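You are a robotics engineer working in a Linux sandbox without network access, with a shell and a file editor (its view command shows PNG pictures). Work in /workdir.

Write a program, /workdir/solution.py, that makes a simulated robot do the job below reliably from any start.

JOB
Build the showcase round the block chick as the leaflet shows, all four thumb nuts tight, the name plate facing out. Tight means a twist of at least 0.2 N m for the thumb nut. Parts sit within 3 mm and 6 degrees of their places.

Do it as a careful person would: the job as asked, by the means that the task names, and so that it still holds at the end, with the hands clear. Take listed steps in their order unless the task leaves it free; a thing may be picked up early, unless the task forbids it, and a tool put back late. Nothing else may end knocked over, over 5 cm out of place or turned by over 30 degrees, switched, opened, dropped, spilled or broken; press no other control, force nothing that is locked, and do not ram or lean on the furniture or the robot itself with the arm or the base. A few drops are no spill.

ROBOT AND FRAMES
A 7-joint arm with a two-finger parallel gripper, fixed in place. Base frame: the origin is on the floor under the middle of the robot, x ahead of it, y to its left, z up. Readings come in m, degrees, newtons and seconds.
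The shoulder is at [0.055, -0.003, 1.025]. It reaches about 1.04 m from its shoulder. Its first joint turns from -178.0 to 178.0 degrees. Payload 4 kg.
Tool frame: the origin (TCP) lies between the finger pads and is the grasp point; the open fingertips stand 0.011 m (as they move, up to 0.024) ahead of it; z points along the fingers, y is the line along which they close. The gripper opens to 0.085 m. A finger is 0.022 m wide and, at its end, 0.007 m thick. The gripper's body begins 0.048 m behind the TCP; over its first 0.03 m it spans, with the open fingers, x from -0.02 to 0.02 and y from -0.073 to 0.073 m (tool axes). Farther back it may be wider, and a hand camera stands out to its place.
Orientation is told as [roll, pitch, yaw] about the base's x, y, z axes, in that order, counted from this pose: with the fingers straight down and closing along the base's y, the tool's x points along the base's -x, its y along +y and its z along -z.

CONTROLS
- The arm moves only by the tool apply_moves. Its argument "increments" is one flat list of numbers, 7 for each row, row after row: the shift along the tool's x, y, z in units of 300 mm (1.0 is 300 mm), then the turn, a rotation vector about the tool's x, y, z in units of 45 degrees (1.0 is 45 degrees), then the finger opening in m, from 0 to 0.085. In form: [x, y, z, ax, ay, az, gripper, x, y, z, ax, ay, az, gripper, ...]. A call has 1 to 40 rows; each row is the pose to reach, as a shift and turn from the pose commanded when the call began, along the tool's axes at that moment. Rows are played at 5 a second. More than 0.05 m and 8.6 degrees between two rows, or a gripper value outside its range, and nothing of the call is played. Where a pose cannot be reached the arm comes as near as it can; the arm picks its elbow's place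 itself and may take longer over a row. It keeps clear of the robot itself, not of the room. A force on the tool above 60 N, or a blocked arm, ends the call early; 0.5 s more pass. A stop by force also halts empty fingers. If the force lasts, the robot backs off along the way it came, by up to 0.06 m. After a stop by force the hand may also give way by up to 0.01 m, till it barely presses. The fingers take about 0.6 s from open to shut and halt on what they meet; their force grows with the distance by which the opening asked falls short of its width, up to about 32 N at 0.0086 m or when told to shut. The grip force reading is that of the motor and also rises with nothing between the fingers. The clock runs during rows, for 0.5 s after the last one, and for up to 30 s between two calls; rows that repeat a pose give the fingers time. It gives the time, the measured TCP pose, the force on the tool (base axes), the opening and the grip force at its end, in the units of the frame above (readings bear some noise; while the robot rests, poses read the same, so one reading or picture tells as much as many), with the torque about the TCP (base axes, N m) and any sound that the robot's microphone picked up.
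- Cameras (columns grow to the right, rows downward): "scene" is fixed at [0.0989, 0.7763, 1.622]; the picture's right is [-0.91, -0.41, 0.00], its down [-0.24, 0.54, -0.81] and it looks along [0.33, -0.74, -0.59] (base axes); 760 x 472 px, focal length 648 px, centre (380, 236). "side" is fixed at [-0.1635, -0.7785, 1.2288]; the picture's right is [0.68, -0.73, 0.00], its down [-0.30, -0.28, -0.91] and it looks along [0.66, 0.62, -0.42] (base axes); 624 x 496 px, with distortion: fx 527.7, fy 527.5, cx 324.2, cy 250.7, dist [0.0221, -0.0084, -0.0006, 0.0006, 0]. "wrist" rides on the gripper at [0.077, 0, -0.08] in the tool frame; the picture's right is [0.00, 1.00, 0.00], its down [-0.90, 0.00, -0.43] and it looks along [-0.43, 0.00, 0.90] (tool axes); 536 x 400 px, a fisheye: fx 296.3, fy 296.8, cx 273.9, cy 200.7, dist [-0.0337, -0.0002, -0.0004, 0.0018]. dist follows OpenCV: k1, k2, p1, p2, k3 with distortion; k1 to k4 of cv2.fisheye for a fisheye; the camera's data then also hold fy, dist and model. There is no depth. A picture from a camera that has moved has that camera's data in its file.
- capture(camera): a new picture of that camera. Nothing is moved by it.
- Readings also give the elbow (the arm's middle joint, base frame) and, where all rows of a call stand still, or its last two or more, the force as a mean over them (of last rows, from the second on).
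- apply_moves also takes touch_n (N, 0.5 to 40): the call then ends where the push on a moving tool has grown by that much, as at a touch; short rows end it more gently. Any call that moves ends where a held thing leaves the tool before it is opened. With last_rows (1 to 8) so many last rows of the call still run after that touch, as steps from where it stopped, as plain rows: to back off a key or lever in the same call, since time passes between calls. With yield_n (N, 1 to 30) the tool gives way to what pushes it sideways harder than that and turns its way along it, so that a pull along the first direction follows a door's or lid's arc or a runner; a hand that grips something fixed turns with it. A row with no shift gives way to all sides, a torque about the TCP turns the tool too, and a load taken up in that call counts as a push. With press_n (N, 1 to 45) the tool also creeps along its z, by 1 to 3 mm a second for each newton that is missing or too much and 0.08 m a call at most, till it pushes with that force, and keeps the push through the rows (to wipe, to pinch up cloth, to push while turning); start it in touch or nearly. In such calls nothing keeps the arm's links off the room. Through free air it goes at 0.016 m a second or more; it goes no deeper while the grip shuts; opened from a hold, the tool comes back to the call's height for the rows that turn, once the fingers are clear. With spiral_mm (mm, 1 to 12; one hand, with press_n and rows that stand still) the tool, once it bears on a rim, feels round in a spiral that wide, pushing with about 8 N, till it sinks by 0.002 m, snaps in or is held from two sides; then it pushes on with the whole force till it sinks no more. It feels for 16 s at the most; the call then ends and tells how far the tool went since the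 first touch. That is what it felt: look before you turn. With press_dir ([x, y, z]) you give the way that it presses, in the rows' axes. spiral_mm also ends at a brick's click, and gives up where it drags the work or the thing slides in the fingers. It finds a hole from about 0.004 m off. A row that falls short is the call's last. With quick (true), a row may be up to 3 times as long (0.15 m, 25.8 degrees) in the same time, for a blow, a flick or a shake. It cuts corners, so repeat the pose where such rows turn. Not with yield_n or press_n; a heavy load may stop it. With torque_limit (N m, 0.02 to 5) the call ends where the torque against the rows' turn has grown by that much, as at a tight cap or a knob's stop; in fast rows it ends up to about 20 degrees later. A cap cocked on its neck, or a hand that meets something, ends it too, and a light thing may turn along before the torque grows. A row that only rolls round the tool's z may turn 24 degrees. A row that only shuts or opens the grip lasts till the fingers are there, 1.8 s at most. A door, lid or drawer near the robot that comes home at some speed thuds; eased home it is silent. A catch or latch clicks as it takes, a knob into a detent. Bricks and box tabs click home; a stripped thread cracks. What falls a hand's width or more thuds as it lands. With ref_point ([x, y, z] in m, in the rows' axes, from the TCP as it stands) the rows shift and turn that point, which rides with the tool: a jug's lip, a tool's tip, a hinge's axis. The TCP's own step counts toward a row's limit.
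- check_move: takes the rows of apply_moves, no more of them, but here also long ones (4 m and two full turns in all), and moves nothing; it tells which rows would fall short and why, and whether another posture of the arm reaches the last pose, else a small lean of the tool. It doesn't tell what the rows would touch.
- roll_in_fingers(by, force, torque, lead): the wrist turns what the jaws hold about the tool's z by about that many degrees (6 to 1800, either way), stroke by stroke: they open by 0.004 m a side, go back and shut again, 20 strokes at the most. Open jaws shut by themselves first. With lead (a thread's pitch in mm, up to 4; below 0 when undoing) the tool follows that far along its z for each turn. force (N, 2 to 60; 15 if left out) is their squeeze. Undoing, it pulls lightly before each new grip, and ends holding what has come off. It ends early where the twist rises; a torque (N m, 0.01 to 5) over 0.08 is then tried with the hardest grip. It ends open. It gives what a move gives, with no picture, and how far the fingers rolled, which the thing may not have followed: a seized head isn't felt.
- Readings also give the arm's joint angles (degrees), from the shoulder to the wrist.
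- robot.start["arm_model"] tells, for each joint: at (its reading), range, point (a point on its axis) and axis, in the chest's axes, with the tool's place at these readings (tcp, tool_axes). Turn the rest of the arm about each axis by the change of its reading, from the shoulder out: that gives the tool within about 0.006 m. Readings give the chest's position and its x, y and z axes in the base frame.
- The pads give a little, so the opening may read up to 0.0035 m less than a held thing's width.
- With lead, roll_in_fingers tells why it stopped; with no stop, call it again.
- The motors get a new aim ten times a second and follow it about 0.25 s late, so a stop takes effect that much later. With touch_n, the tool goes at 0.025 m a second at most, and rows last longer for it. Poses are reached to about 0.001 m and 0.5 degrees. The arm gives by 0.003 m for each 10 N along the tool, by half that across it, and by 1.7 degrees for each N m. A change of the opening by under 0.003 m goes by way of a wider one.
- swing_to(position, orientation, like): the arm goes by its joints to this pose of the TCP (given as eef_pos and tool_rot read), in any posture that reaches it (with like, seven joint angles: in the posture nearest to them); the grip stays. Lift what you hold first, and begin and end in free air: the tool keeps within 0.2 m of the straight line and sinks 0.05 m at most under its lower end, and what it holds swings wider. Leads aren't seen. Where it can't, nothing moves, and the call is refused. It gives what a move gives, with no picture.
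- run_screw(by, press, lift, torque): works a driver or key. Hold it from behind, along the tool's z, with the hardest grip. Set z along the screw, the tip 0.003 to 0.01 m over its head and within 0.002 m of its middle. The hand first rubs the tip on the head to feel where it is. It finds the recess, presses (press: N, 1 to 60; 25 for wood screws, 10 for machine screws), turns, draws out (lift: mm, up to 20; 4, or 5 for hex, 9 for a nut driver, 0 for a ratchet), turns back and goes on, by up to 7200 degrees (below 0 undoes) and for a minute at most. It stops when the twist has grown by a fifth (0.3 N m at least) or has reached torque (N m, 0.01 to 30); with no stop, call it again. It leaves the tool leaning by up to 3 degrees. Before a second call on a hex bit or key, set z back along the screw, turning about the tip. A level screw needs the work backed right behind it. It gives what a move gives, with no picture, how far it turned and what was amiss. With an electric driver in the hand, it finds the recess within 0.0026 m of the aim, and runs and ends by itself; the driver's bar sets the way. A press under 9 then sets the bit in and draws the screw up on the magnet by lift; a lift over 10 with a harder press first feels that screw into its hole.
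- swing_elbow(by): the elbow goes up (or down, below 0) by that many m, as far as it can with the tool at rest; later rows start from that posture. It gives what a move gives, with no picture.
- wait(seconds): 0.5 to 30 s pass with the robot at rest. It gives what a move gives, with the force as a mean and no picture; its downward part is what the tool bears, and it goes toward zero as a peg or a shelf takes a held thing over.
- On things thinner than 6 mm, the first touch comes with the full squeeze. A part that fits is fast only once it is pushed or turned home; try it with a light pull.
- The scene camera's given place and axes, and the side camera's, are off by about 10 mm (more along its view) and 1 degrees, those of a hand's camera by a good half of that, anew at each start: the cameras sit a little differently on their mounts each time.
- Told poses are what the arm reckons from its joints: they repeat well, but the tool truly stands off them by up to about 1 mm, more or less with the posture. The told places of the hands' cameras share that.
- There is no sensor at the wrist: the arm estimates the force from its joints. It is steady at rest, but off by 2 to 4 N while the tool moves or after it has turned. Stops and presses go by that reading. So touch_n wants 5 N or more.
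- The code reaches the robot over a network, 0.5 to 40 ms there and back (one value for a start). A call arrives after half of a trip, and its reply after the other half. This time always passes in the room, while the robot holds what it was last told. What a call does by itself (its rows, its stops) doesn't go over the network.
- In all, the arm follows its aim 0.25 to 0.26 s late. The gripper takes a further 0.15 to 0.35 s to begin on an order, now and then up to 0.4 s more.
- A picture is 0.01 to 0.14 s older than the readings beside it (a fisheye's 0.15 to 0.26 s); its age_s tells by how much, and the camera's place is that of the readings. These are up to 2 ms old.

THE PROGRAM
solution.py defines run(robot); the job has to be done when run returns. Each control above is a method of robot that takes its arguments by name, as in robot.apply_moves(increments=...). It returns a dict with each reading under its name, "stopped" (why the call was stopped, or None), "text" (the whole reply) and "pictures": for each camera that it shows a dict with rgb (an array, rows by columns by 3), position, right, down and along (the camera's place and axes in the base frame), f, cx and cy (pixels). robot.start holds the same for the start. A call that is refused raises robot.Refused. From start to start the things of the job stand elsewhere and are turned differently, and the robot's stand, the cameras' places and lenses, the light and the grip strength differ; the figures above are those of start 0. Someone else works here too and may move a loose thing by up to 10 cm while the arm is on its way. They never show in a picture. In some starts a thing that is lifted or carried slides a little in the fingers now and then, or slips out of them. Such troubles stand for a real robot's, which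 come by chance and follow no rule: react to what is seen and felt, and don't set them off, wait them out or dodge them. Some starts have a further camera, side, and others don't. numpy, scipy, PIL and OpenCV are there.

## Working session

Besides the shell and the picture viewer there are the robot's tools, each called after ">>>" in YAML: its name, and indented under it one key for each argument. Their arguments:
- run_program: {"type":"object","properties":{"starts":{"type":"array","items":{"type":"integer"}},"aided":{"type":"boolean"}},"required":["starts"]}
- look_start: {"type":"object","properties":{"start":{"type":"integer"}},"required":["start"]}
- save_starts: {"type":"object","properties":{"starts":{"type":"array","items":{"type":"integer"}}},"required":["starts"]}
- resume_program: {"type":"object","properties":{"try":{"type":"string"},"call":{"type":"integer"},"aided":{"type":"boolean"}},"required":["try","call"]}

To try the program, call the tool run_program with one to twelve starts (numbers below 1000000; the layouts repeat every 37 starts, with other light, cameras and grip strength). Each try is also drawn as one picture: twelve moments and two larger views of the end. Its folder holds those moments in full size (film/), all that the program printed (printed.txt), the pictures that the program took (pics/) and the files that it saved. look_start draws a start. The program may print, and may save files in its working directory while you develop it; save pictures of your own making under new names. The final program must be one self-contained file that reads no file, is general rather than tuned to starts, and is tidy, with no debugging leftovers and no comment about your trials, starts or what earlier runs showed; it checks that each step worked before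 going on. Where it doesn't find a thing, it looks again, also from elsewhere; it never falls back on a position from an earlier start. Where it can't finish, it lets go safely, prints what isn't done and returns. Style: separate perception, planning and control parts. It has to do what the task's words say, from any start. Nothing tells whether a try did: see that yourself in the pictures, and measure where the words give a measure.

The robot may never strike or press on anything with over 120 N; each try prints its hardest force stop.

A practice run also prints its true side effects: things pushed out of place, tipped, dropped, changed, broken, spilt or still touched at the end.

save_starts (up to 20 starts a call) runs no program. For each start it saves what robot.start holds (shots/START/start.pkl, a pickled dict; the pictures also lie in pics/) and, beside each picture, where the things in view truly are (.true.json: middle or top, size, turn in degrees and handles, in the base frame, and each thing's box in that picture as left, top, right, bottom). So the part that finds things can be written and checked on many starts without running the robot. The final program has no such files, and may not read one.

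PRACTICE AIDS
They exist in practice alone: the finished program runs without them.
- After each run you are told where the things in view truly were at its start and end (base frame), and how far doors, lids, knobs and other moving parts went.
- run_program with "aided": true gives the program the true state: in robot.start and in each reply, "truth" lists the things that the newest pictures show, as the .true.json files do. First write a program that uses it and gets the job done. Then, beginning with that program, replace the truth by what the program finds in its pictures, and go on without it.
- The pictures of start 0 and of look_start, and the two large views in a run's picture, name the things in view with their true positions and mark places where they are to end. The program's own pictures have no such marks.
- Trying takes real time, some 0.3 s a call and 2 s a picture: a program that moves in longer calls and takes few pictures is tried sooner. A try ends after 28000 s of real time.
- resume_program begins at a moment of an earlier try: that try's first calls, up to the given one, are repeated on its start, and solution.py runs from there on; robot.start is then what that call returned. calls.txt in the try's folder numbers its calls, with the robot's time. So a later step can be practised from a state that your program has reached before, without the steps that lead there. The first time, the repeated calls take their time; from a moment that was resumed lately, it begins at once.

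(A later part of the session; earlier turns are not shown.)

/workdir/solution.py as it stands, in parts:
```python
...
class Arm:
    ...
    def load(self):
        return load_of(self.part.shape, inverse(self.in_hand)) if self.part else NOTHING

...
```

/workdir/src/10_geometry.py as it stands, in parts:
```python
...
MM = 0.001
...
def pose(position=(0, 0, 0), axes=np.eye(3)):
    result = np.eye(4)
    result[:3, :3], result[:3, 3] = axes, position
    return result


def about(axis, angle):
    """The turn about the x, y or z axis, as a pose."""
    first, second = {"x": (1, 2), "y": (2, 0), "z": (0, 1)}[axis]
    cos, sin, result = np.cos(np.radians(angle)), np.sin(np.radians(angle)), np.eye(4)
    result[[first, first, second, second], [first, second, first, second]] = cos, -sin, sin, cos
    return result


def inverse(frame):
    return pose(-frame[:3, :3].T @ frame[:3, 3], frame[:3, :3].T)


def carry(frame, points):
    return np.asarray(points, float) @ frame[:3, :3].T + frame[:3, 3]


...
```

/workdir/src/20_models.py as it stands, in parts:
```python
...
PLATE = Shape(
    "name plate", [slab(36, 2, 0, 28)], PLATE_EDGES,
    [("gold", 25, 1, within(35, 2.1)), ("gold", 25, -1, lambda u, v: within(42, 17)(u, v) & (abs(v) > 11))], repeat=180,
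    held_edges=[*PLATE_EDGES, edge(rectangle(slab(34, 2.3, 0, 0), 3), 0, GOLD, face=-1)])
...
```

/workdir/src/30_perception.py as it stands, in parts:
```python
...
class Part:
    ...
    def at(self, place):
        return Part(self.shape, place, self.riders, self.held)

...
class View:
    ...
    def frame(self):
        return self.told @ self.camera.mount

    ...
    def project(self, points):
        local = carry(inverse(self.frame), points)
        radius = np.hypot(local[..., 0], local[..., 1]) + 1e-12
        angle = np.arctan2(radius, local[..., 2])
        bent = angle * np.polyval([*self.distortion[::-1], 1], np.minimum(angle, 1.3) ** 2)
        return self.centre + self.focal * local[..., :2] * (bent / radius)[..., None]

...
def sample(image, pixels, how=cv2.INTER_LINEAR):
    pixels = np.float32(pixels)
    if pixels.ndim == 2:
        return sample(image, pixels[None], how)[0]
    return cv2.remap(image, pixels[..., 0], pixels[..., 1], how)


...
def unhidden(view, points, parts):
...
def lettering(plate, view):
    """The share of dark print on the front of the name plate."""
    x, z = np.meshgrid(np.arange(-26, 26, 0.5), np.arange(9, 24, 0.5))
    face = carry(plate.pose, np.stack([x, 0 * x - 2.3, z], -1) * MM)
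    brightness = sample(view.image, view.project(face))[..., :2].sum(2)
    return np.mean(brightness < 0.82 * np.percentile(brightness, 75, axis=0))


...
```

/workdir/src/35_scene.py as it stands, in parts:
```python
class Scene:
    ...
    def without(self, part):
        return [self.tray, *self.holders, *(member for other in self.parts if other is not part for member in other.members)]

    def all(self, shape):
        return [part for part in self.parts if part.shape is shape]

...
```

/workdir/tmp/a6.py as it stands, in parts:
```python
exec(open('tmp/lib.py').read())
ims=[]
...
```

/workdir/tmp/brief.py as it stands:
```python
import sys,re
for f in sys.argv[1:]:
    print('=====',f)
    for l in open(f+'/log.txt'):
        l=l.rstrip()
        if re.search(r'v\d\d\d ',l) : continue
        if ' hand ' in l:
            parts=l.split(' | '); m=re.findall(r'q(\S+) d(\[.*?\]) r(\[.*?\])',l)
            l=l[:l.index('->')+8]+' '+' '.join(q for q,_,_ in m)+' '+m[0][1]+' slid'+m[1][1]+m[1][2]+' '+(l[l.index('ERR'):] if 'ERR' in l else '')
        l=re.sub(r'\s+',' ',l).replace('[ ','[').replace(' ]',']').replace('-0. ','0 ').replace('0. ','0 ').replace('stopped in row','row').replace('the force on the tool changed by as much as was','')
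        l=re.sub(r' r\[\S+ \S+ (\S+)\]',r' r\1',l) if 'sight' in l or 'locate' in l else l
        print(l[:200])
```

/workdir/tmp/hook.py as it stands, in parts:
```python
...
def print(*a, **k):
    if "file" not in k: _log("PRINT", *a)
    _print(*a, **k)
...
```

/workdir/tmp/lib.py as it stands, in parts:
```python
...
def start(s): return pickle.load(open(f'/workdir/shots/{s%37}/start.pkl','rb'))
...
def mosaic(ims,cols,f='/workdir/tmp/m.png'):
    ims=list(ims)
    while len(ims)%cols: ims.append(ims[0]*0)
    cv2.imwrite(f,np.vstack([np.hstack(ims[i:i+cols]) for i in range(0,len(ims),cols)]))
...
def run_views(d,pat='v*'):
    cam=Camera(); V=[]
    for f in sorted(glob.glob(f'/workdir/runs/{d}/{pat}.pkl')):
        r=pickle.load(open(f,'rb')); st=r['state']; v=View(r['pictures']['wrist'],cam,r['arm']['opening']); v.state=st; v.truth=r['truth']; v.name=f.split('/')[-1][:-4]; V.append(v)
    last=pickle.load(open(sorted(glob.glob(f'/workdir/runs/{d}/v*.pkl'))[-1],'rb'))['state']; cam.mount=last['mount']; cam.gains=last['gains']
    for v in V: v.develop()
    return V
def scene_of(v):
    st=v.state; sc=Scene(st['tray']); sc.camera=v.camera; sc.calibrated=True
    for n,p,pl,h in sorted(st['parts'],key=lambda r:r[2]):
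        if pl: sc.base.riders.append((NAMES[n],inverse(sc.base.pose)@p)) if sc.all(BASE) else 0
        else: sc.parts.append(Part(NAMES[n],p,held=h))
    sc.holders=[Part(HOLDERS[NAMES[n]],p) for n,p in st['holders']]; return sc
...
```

View /workdir/start0/pics/000_scene.png

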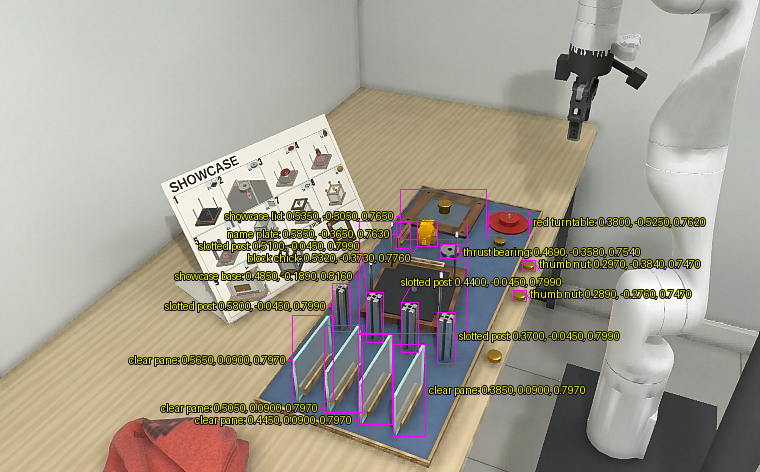

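```bash
cd /workdir; python3 tmp/brief.py runs/011_start33 | cut -c1-190 | sed -n 18,175p
```

```text
 21.8 c20 nut [343.8 428.2 749.] y-45.0 t0.0 q0.99 ERR[-0.2 -0.8 -0.]
 21.8 c20 nut [261.4 365.2 740.] y-45.0 t0.0 q0.97 ERR[-82.6 -63.8 -9.]
 21.8 c20 nut [155.9 535. 749.] y-45.0 t0.0 q0.80 ERR[-0.1 0 -0.]
 21.8 c20 RELOCATE nut
 21.8 c20 GRASP nut lean 0 at [0 0 26.4] open 44
 39.8 c22 sight nut -> True nut q1.00/31 d[-0.3 0.3 -0.] r0. ERR[-0.4 -0.6 -0.]
 45.0 c25 held 26.8 g39.6
 54.0 c29 GRASP base lean 0 at [0 0 48.8] open 30
 57.3 c31 sight base -> True base q0.84/199 d[-0.8 -0.3 0.] r0.1 ERR[0.1 -0.9 -0.] dy0.3
 61.9 c34 held 10.1 g39.3
 67.0 c37 SEARCH base [453. 473.7 749.1] y44.6 t0.2
 73.5 c43 FOUND base [453. 473.1 749.] y45.4 t0.0 ERR[0.1 -1. -0.] dy0.4
 73.5 c43 MOUNT bearing cpu 20 real 135
 73.5 c43 GRASP bearing lean 0 at [0 0 24.4] open 59
 79.6 c45 sight bearing -> True bear q0.95/64 d[-0.3 0.6 0.] r-0. ERR[-0.1 -0.2 -0.]
 84.5 c48 held 41.9 g39.9
 88.5 c50 hand bearing -> True 0.67/48 0.67/48 0.69/48 0.31/54 [-0.3 -0.7 0.3] slid[-0.4 -0.7 1.6][-2.1 1.3 -0.1] ERR[-0.2 -0.3 0.2]
 88.5 c50 sight base -> True base q0.93/228 d[0.6 -0.2 0.] r-0.1 ERR[0.7 -1.1 -0.] dy0.3
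 88.5 c50 locate -> True
 94.0 c52 lower 0.9
 96.8 c55 sight base -> True base q0.96/183 d[-0.8 0.3 -0.] r0.1 ERR[0 -0.8 -0.] dy0.4
 96.8 c55 sight bearing -> True bear q0.90/58 d[0.3 0.3 0.] r-0. ERR[0.1 -0.5 -0.5]
 96.8 c55 MOUNT turntable cpu 21 real 181
 96.8 c55 GRASP turntable lean 0 at [0 0 29.4] open 64
 100.6 c57 sight turntable -> True turn q0.78/79 d[-0.7 0.6 -0.] r-0. ERR[-0.5 -0.7 0.5]
 105.5 c60 held 46.1 g40.0
 109.6 c62 hand turntable -> True 0.92/61 0.92/61 0.92/61 0.92/61 [0.5 -0.3 -0.1] slid[0.5 -0.2 -0.1][0 -0.3 -0.] ERR[0.1 -0.7 -0.5]
 109.6 c62 sight base -> True base q0.92/187 d[-0.3 1.1 0.] r-0.1 ERR[-0.3 0.3 -0.] dy0.4
 109.6 c62 locate -> True
 114.0 c64 lower -0.1
 116.6 c67 sight base -> True base q0.85/199 d[0.3 -0.8 0.] r0. ERR[0 -0.5 -0.] dy0.4
 116.6 c67 sight turntable -> True turn q0.96/79 d[0.2 0.9 -0.] r0. ERR[0.1 -0.5 0.5]
 116.6 c67 MOUNT chick cpu 21 real 221
 116.6 c67 GRASP chick lean 20 at [0 -4.9 61.3] open 42
 121.3 c69 sight chick -> True chic q0.70/53 d[-0.5 0.5 0.] r1.7 ERR[0 -0.6 -0.] dy0.5
 126.2 c72 held 23.9 g39.5
 134.0 c75 hand chick -> True 0.79/29 0.81/27 0.78/27 0.82/28 [0.1 -0.1 0.3] slid[-0.1 0.1 1.9][-0.2 0 -0.1] ERR[0.6 -0.3 0.4] dy0.1
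 134.0 c75 sight base -> True base q0.99/147 d[0.6 -0.7 -0.] r-0.2 ERR[0.6 -1.2 -0.] dy0.2
 134.0 c75 locate -> True turn q1.00/63 d[0.2 0.8 0.] r0.
 137.9 c77 lower 0.2
 140.6 c80 sight base -> True base q0.95/193 d[-0.5 0.4 -0.] r0.1 ERR[0.1 -0.8 -0.] dy0.4
 140.6 c80 sight chick -> True chic q0.61/54 d[1. 0.1 0.] r1.1 ERR[0.2 -0.2 -0.] dy1.5
 140.6 c80 MOUNT post cpu 21 real 278
 140.6 c80 GRASP post lean 10 at [-1.1 0 91.1] open 40
 144.6 c82 sight post -> True post q0.95/60 d[-0.6 -0.7 -0.] r-0.2 ERR[-0.1 -0.5 -0.] dy0.1
 148.9 c85 held 22.0 g39.8
 152.3 c87 hand post -> True 0.76/74 0.77/73 0.79/73 0.69/75 [-0.1 -0.5 0.1] slid[0 -0.3 1.2][0.3 0.4 -0.6] ERR[-0.7 -1.2 -0.7] dy0.0
 152.3 c87 sight base -> True base q0.99/185 d[0.3 -0.4 0.] r0.1 ERR[0.4 -1.2 -0.] dy0.4
 152.3 c87 locate -> True rod q0.94/17 d[-0.6 -0.5 0.] r0.
 160.6 c89 lower -0.1
 163.2 c92 sight base -> True base q0.87/173 d[-1.1 0.2 -0.] r-0.2 ERR[-0.8 -1.1 -0.] dy0.2
 163.2 c92 sight post -> True post q0.93/55 d[0.7 0.2 -0.] r1.2 ERR[-0.2 -1.1 -0.] dy0.5
 163.2 c92 MOUNT post cpu 22 real 340
 163.2 c92 GRASP post lean 0 at [0 0 89.5] open 40
 167.2 c94 sight post -> True post q0.88/60 d[0.4 -1. -0.] r-0.7 ERR[0.5 -1.2 -0.] dy-0.7
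 171.8 c97 held 22.0 g39.9
 175.6 c99 hand post -> True 0.74/77 0.79/76 0.71/75 0.56/73 [0.2 -0.2 0.1] slid[-0.2 0 1.7][-0.8 0.3 0.3] ERR[1.6 -1. 0.4] dy-0.6 TILT3
 175.6 c99 sight base -> True base q0.92/188 d[1.7 0 0.] r-0. ERR[0.9 -1. -0.] dy0.2
 175.6 c99 locate -> True rod q0.82/17 d[-0.8 -0.6 -0.] r0.
 177.0 c101 apply 32 {'touch_n': 6} [548.5 473.6 863.1] [0.3 -0.2 -44.9] F [1.3 1.4 -1.1] Tz 0.06 o22.0 g40.1 J [48 61 15 39 -13 80 96] row 30:  ask
 184.9 c102 lower -0.1
 187.5 c105 sight base -> True base q0.95/184 d[-0.8 0.4 0.] r0.1 ERR[0.1 -0.6 -0.] dy0.4
 187.5 c105 sight post -> True post q0.69/55 d[1.1 -0.1 -0.] r-0.5 ERR[0.5 -0.6 -0.] dy-1.1
 187.5 c105 MOUNT post cpu 22 real 413
 187.5 c105 GRASP post lean 0 at [0 0 89.5] open 40
 191.5 c107 sight post -> True post q0.95/60 d[-0.2 -0.9 -0.] r0.5 ERR[0.5 -0.6 -0.] dy0.5
 196.0 c110 held 22.0 g39.9
 199.0 c112 hand post -> True 0.81/77 0.88/76 0.86/76 0.61/76 [-0.2 -0.6 0.2] slid[-0.2 -0.4 0.9][0.5 0.3 -0.7] ERR[-0.2 -0.6 0.3] dy-0.5
 199.0 c112 sight base -> True base q0.98/182 d[0.7 -0.7 0.] r-0.1 ERR[0.8 -1.3 -0.] dy0.3
 199.0 c112 locate -> True rod q1.00/17 d[0.4 0.6 -0.] r-0.
 200.4 c114 apply 32 {'touch_n': 6} [357. 473.5 861.7] [0.3 0.2 -134.8] F [-0.9 -0.4 -0.5] Tz -0.08 o22.0 g39.8 J [74 46 31 78 -24 62 5] row 30:  ask
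 208.3 c115 lower -0.0
 211.3 c118 sight base -> True base q0.92/169 d[-0.6 0.2 0.] r0.1 ERR[0.3 -1.1 -0.] dy0.3
 211.3 c118 sight post -> True post q0.96/55 d[-0.2 -0.8 -0.] r0.6 ERR[0.2 -0.8 -0.] dy-0.1
 211.3 c118 MOUNT post cpu 22 real 489
 211.3 c118 GRASP post lean 0 at [0 0 89.5] open 40
 215.3 c120 sight post -> True post q0.77/60 d[-0.2 -0.4 -0.] r0.1 ERR[-0.1 -0.8 -0.] dy0.8
 219.7 c123 held 22.0 g39.5
 223.5 c125 hand post -> True 0.70/77 0.69/75 0.71/76 0.56/75 [0.7 -0.4 0.2] slid[0.5 -0.3 1.5][-0.1 -0.6 -0.7] ERR[0.8 -0.5 0.2] dy0.2
 223.5 c125 sight base -> True base q0.87/179 d[-0.1 0 -0.] r-0.1 ERR[0.2 -1.1 -0.] dy0.3
 223.5 c125 locate -> True rod q0.82/17 d[0.1 -0.2 0.] r-0.
 231.9 c127 lower 0.3
 234.6 c130 sight base -> True base q0.80/176 d[0.9 0.8 0.] r0. ERR[1.2 -0.4 -0.] dy0.3
 234.6 c130 sight post -> True post q0.71/55 d[0.1 0.5 0.] r0.2 ERR[1.7 -0.2 -0.] dy0.5
 234.6 c130 MOUNT pane cpu 23 real 529
 234.6 c130 GRASP pane lean 0 at [0 0 90.9] open 22
 237.8 c132 sight pane -> True pane q0.90/60 d[1.2 -1.2 -0.] r-0.1 ERR[2.1 -1.1 -0.5] dy-0.1
 242.4 c135 held 4.0 g36.3
 246.7 c137 hand pane -> True 0.54/41 0.66/41 0.66/41 0.66/41 [-0.3 0.3 -0.1] slid[-1.1 1.1 0.5][0.1 -0.8 0.] ERR[1.1 -0.9 0.1] dy-0.1 TILT2
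 246.7 c137 sight base -> True base q0.87/218 d[-1.3 -0.1 0.] r0. ERR[-0.2 -0.5 -0.] dy0.3
 246.7 c137 locate -> True post q0.90/58 d[0.4 -0.1 -0.] r0.2 | post q0.44/55 d[-0.5 0.3 0.] r0.1
 254.3 c139 lower -0.1
 256.9 c142 sight base -> True base q0.89/188 d[0.3 0.1 0.] r-0. ERR[0.2 -0.5 -0.] dy0.3
 256.9 c142 sight pane -> True pane q0.90/60 d[-0.1 -0.1 -0.] r-0. ERR[1.1 -1.3 -0.5] dy0.3
 256.9 c142 MOUNT pane cpu 23 real 570
 256.9 c142 GRASP pane lean 0 at [0 0 90.9] open 22
 259.8 c144 sight pane -> True pane q0.90/60 d[1. -1.6 -0.] r-0. ERR[1.4 -2. -0.5] dy-0.1
 264.2 c147 held 4.0 g35.9
 268.9 c149 hand pane -> True 0.86/42 0.91/43 0.91/43 0.91/43 [0.6 0.4 -0.1] slid[1.7 1.7 1.][0.4 -0.9 -0.1] ERR[-0.9 -2. -0.4] dy-0.6
 268.9 c149 sight base -> True base q0.83/210 d[0.5 -0.4 0.] r0.1 ERR[0.7 -0.9 -0.] dy0.4
 268.9 c149 locate -> True post q0.53/55 d[0.2 0.5 -0.] r-0.1 | post q1.00/57 d[-0.5 0.2 -0.] r0.3
 270.3 c151 apply 28 {'touch_n': 6} [403.6 520.6 955.9] [0.3 0.4 -134.8] F [-0.4 -2. 0.] Tz 0.05 o4.0 g35.9 J [69 49 31 51 -23 84 0] row 8:  aske
 277.3 c152 lower -0.1
 279.9 c155 sight base -> True base q0.88/202 d[-0.6 0.5 0.] r-0.1 ERR[0.1 -0.4 -0.] dy0.3
 279.9 c155 sight pane -> True pane q0.90/60 d[1. -0.3 -0.] r0.2 ERR[-0.8 -1.6 -0.5] dy-0.5
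 279.9 c155 MOUNT pane cpu 23 real 622
 279.9 c155 GRASP pane lean 0 at [0 0 90.9] open 22
 283.9 c157 sight pane -> True pane q0.90/60 d[0.9 -2. -0.] r-0.1 ERR[1.9 -1.9 -0.5] dy-0.2
 288.4 c160 held 4.0 g35.9
 293.3 c162 hand pane -> True 0.68/41 0.95/41 0.95/41 0.95/41 [0.3 0.1 -0.2] slid[1.9 1.9 1.2][0.3 -0.8 -0.1] ERR[0.4 -0.5 1.2] dy0.2
 293.3 c162 sight base -> True base q0.72/226 d[-0.2 0.5 -0.] r0.1 ERR[-0.1 0.2 -0.] dy0.3
 293.3 c162 locate -> True post q0.88/57 d[0.2 -0.7 0.] r0.5 | post q0.65/55 d[-0.4 -0.2 0.] r0.2
 294.7 c164 apply 28 {'touch_n': 6} [500.2 425.6 863.] [0 -0.6 -134.6] F [-1.1 -0.2 1.9] Tz 0.18 o4.0 g36.0 J [57 52 30 63 -24 71 16] row 28:  ask
 301.1 c164 lower 1.5
 303.7 c167 sight base -> True base q0.88/216 d[0.4 -0.5 0.] r-0.1 ERR[0.3 -0.3 -0.] dy0.3
 303.7 c167 sight pane -> True pane q0.88/60 d[-0.1 -0.7 -0.] r-0.1 ERR[-0.6 -1.3 -0.5] dy-0.2
 303.7 c167 MOUNT pane cpu 24 real 674
 303.7 c167 GRASP pane lean 20 at [-3.4 0 93.2] open 22
 307.4 c169 sight pane -> True pane q0.90/60 d[0.1 -2.2 -0.] r-0.1 ERR[0.8 -2.8 -0.5] dy-0.2
 311.9 c172 held 4.0 g36.1
 315.9 c174 hand pane -> True 0.82/34 0.81/32 0.81/32 0.82/34 [-0.2 0.2 0.1] slid[-0.9 0.9 -1.1][0 0.5 -0.2] ERR[1.8 -1.3 -0.6] dy0.1
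 315.9 c174 sight base -> True base q0.59/184 d[0.2 -1.5 -0.] r-0.1 ERR[0.5 -1.8 -0.] dy0.2
 315.9 c174 locate -> True post q0.00/1 d[0 0 0.] r0. | post q0.84/55 d[1.4 0 -0.] r-0.4
 323.4 c176 lower 0.1
 326.1 c179 sight base -> True base q0.69/139 d[-0.2 1.2 -0.] r0.1 ERR[0.3 -0.6 -0.] dy0.3
 326.1 c179 sight pane -> True pane q0.90/60 d[-0.2 0.4 -0.] r-0.1 ERR[1.6 -0.6 -0.5] dy0.2
 326.1 c179 MOUNT lid cpu 24 real 713
 326.1 c179 GRASP lid lean 0 at [0 0 37.8] open 51
 329.5 c181 sight lid -> True lid q0.98/128 d[-0.2 -0.4 -0.] r-0.1 ERR[0.5 -1.7 -0.] dy-0.1
 334.4 c184 held 33.7 g39.7
 338.1 c186 hand lid -> True 0.81/103 0.81/103 0.81/103 0.81/103 [-0.2 0.5 -0.3] slid[-0.2 0.5 -0.4][-0.1 0.1 -0.2] ERR[0.8 -1.1 -0.3] dy-0.1
 338.1 c186 sight base -> True base q0.56/48 d[-1.4 1.3 -0.] r0. ERR[-1. 0.6 -0.] dy0.3
 338.1 c186 locate -> True rod q0.94/17 d[0.7 -1.4 -0.] r0. | rod q0.59/17 d[0.7 -0.1 -0.] r0. | rod q0.00/0 d[0 0 0.] r0. | rod q0.00/0 d[0 0 0.] r0.
 342.5 c188 lower -0.4
 345.6 c191 sight base -> True base q0.93/14 d[0.9 -0.9 -0.] r-0. ERR[-0.2 -0.3 -0.] dy0.3
 345.6 c191 sight lid -> True lid q0.89/127 d[-1. 0.9 -0.] r0. ERR[0.2 -0.4 -0.] dy-0.0
 345.6 c191 MOUNT nut cpu 24 real 751
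 345.6 c191 GRASP nut lean 0 at [0 0 26.4] open 44
 349.6 c193 sight nut -> True nut q0.94/31 d[-0.1 0.2 -0.] r0. ERR[105.2 -169.7 -9.]
 354.4 c196 held 26.8 g39.7
 360.8 c198 hand nut -> True 1.00/16 1.00/17 1.00/18 0.45/22 [0.9 0 0.3] slid[2.3 0.4 -1.][-2.9 -0.1 0.] ERR[-83.9 246.4 173.7]
 360.8 c198 sight lid -> False lid q0.54/114 d[-1.9 1.5 -0.] r0.6 ERR[-0.8 0.2 -0.] dy0.5
 360.8 c198 SEARCH base [452.7 473.7 749.] y45.3 t0.0
 392.3 c224 FOUND base [453.4 473.4 749.] y45.3 t0.0 ERR[0.5 -0.7 -0.] dy0.3
 403.8 c227 hand nut -> True 1.00/16 1.00/17 1.00/18 1.00/18 [-0.1 0 -0.1] slid[1.6 0.4 -1.6][-3.5 0 0.] ERR[-85.2 246.3 174.1]
 403.8 c227 sight lid -> True lid q0.82/114 d[-1.6 0.8 -0.] r0.1 ERR[0.1 -0.9 0.] dy-0.0
 403.8 c227 locate -> True rod q0.76/17 d[2.1 -0.7 0.] r0.
 407.0 c229 lower 0.1
 407.0 c229 SCREW [453.2 569.7 881.] y105.3 t0.0 [453.1 570.2 881.1] y105.6 t0.3
 407.0 c230 apply 22 {'torque_limit': 0.3} [452.5 570 906.8] [0 0.1 -67.7] F [0.9 1.4 -1.3] Tz 0.3 o26.8 g40.5 J [57 64 8 25 -7 91 59] row 13: the torque grew by the amount asked; the comman
 410.9 c231 apply 1 {} [452.5 570 906.8] [0 0.1 -67.7] F [1.1 1.8 -1.9] Tz 0.29 o34.7 g0.0 J [57 64 8 26 -7 91 59]
 412.0 c232 apply 2 {} [453.3 569.8 906.8] [0 0.1 -67.7] F [0.8 1.6 -1.9] Tz 0.25 o34.7 g0.2 J [57 64 8 25 -7 91 59]
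 412.9 c233 roll_ 0 {'by': 450, 'force': 15, 'torque': 0.3, 'lead': 1.0} [452.2 570.1 906.5] [0 0 -157.8] F [0.7 1.5 -2.5] Tz 0.47 o40.9 g0.0 J [57 64 9 25 -8 91 -31] 450.0
 446.9 c234 roll_ 0 {'by': 450, 'force': 15, 'torque': 0.3, 'lead': 1.0} [451.9 570.6 906.1] [-0.1 -0.1 112.4] F [2.5 0.5 -1.9] Tz 0.36 o40.9 g0.0 J [58 64 16 26 -14 91 -119] 450.0
 481.5 c235 roll_ 0 {'by': 450, 'force': 15, 'torque': 0.3, 'lead': 1.0} [452.1 570 905.] [-0.5 0 -157.9] F [1.5 0.5 -3.3] Tz 0.42 o40.9 g0.0 J [56 63 1 27 -2 90 -33] 450.0
 524.8 c236 roll_ 0 {'by': 450, 'force': 15, 'torque': 0.3, 'lead': 1.0} [452.4 569.5 903.8] [-0.7 -1. 111.9] F [0.2 0.4 -2.5] Tz 0.3 o40.9 g0.0 J [58 62 12 30 -11 88 -120] 450.0
 559.1 c237 apply 1 {} [452.4 569.5 903.8] [-0.7 -1. 111.9] F [0.2 0.3 -2.1] Tz 0.32 o34.7 g0.0 J [58 62 12 30 -11 88 -120]
 560.0 c238 apply 5 {} [452.4 568.2 963.8] [-0.7 -1. 111.9] F [1.9 1.8 -2.9] Tz 0.33 o34.7 g0.1 J [57 63 12 16 -11 100 -121]
```

View /workdir/runs/011_start33/film.png

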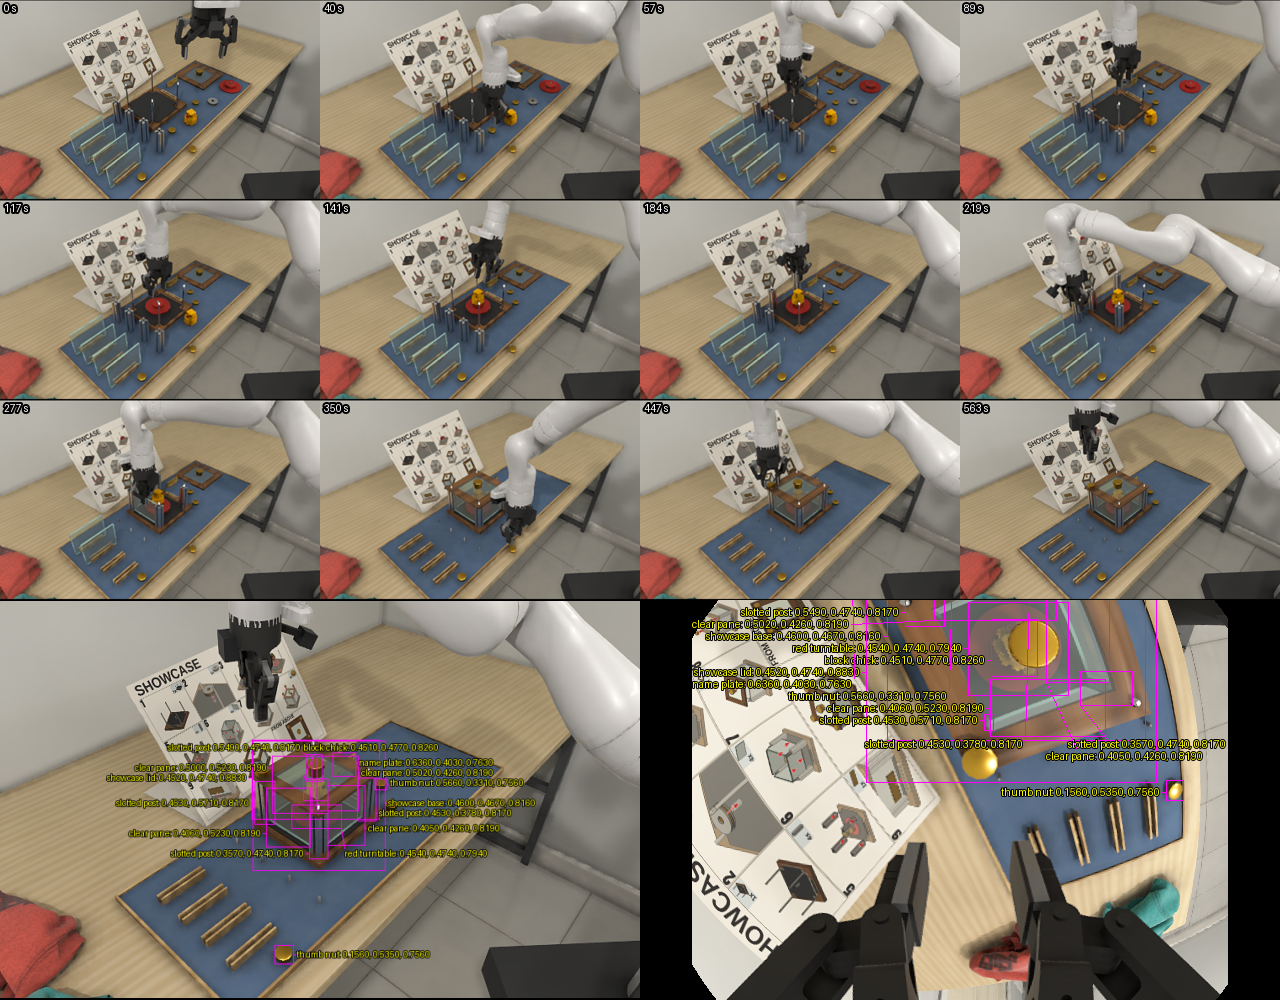

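```bash
cd /workdir; grep -n -i "roll\|twist" runs/007_start36/printed.txt | cut -c1-330 | tail -12; grep -n -i "roll" runs/007_start36/solution.py | head; python3 - <<'E'
import pickle
s=pickle.load(open('shots/0/start.pkl','rb')); print([j['range'] for j in s['arm_model']['joints']] if 'joints' in s['arm_model'] else s['arm_model'])
E
```

```text
3:time_s: 458.7 | eef_pos: [0.4479, -0.0829, 0.9049] | tool_rot: [0.3, 0.4, 0.0] | contact_force: [-2.6, -4.0, -1.8] | mean force: [-2.32, -4.56, -1.7] | wrist_torque: [0.54, -0.43, -0.11] | opening: 0.0403 | grasp_force: 0.1 | joint angles: [30.4, 32.4, 63.0, 109.3, -33.6, 59.9, -132.9] | fingers rolled: 720.0 | strokes: 5 335
5:time_s: 517.7 | eef_pos: [0.4468, -0.083, 0.9025] | tool_rot: [0.9, 0.3, 0.0] | contact_force: [-2.9, -4.8, -0.6] | mean force: [-2.83, -4.75, -0.94] | wrist_torque: [0.72, -0.42, -0.05] | opening: 0.0391 | grasp_force: 0.0 | joint angles: [29.3, 32.1, 61.9, 109.6, -33.7, 59.6, -132.4] | fingers rolled: 720.0 | strokes: 5 676
7:time_s: 576.6 | eef_pos: [0.4476, -0.0833, 0.9004] | tool_rot: [1.4, 0.4, 0.0] | contact_force: [-3.9, -5.6, -1.3] | mean force: [-3.89, -5.56, -1.56] | wrist_torque: [0.85, -0.56, 0.03] | opening: 0.0391 | grasp_force: 0.2 | joint angles: [28.3, 32.3, 61.0, 109.4, -34.0, 59.7, -132.1] | fingers rolled: 720.0 | strokes: 5 1020
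9:time_s: 588.8 | eef_pos: [0.448, -0.0836, 0.9005] | tool_rot: [1.0, 1.5, -29.2] | contact_force: [-4.7, -6.8, -0.6] | mean force: [-4.73, -6.97, -0.56] | wrist_torque: [0.9, -0.79, 0.02] | opening: 0.0391 | grasp_force: 0.1 | joint angles: [31.4, 36.4, 68.5, 109.0, -39.0, 64.0, -156.1] | fingers rolled: 21.0 | strokes: 2 | sto
76:        r=a.take(robot.roll_in_fingers(by=720,force=15,torque=0.3,lead=1.0)); print(' | '.join(l for l in r['text'].split('\n') if not l.startswith(('chest','elbow'))),round(time.time()-t0))
{'at': [-61.67, 13.2, 2.92, 81.31, -0.66, 85.49, -115.39], 'range': [[-175.0, 175.0], [-126.0, 126.0], [-175.0, 175.0], [2.0, 145.0], [-175.0, 175.0], [-117.0, 117.0], [-175.0, 175.0]], 'point': [[0.06, 0.0, -0.1284], [0.0553, -0.0025, 0.0], [0.0725, -0.0479, 0.2048], [0.101, -0.0874, 0.4096], [0.196, -0.2723, 0.3932], [0.2416, -0.3676, 0.3849], [0.2417, -0.3676, 0.2174]], 'axis': [[0.0, 0.0, 1.0], [0.8802, 0.4746, 0.0], [-0.1084, 0.201, -0.9736], [0.9026, 0.4304, -0.0116], [-0.4283, 0.9002, 0.0783], [0.903, 0.4296, -0.0002], [0.0001, 0.0003, 1.0]], 'slides': [False, False, False, False, False, False, False], 'tcp': [0.2417, -0.3676, 0.0754], 'tool_axes': [[-1.0, -0.001, 0.0001], [-0.001, 1.0, -0.0003], [-0.0001, -0.0003, -1.0]]}
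```

```bash
cd /workdir; cat > tmp/a7.py <<'E'
exec(open('tmp/lib.py').read())
def face(plate,view):
    x, z = np.meshgrid(np.arange(-36, 36, 0.4), np.arange(28, 0, -0.4))
    P = carry(plate.pose, np.stack([x, 0 * x - 2.3, z], -1) * MM)
    return np.clip(sample(view.image, view.project(P))[..., 2::-1],0,255).astype(np.uint8).copy()
ims=[]
for d in '010_start1 010_start13 010_start29 010_start8 011_start20 011_start33 011_start5'.split():
    V=run_views(d,'v0[01]*')[:11]; sc=scene_of(V[10]); p=sc.all(PLATE)[0]; row=[]
    for turn in (0,180):
        q=p.at(p.pose@about('z',turn)); L=[]
        for v in V[:10]:
            e=carry(inverse(q.pose),v.frame[:3,3]); s=-e[1]/np.linalg.norm(e)**2
            if unhidden(v,carry(q.pose,np.array([[-26,-4,16],[26,-4,16]])*MM),sc.without(p)).all(): L.append((s,v))
        L=sorted(L,key=lambda r:-r[0])[:3]
        for s,v in L:
            im=face(q,v); cv2.putText(im,f'{s:.1f} {lettering(q,v):.2f}',(2,66),0,0.45,(255,0,255),1); row.append(im)
        row+=[im*0]*(3-len(L))
    ims+=row
mosaic(ims,6)
E
OMP_NUM_THREADS=1 python3 tmp/a7.py
```

```text
(no output)
```

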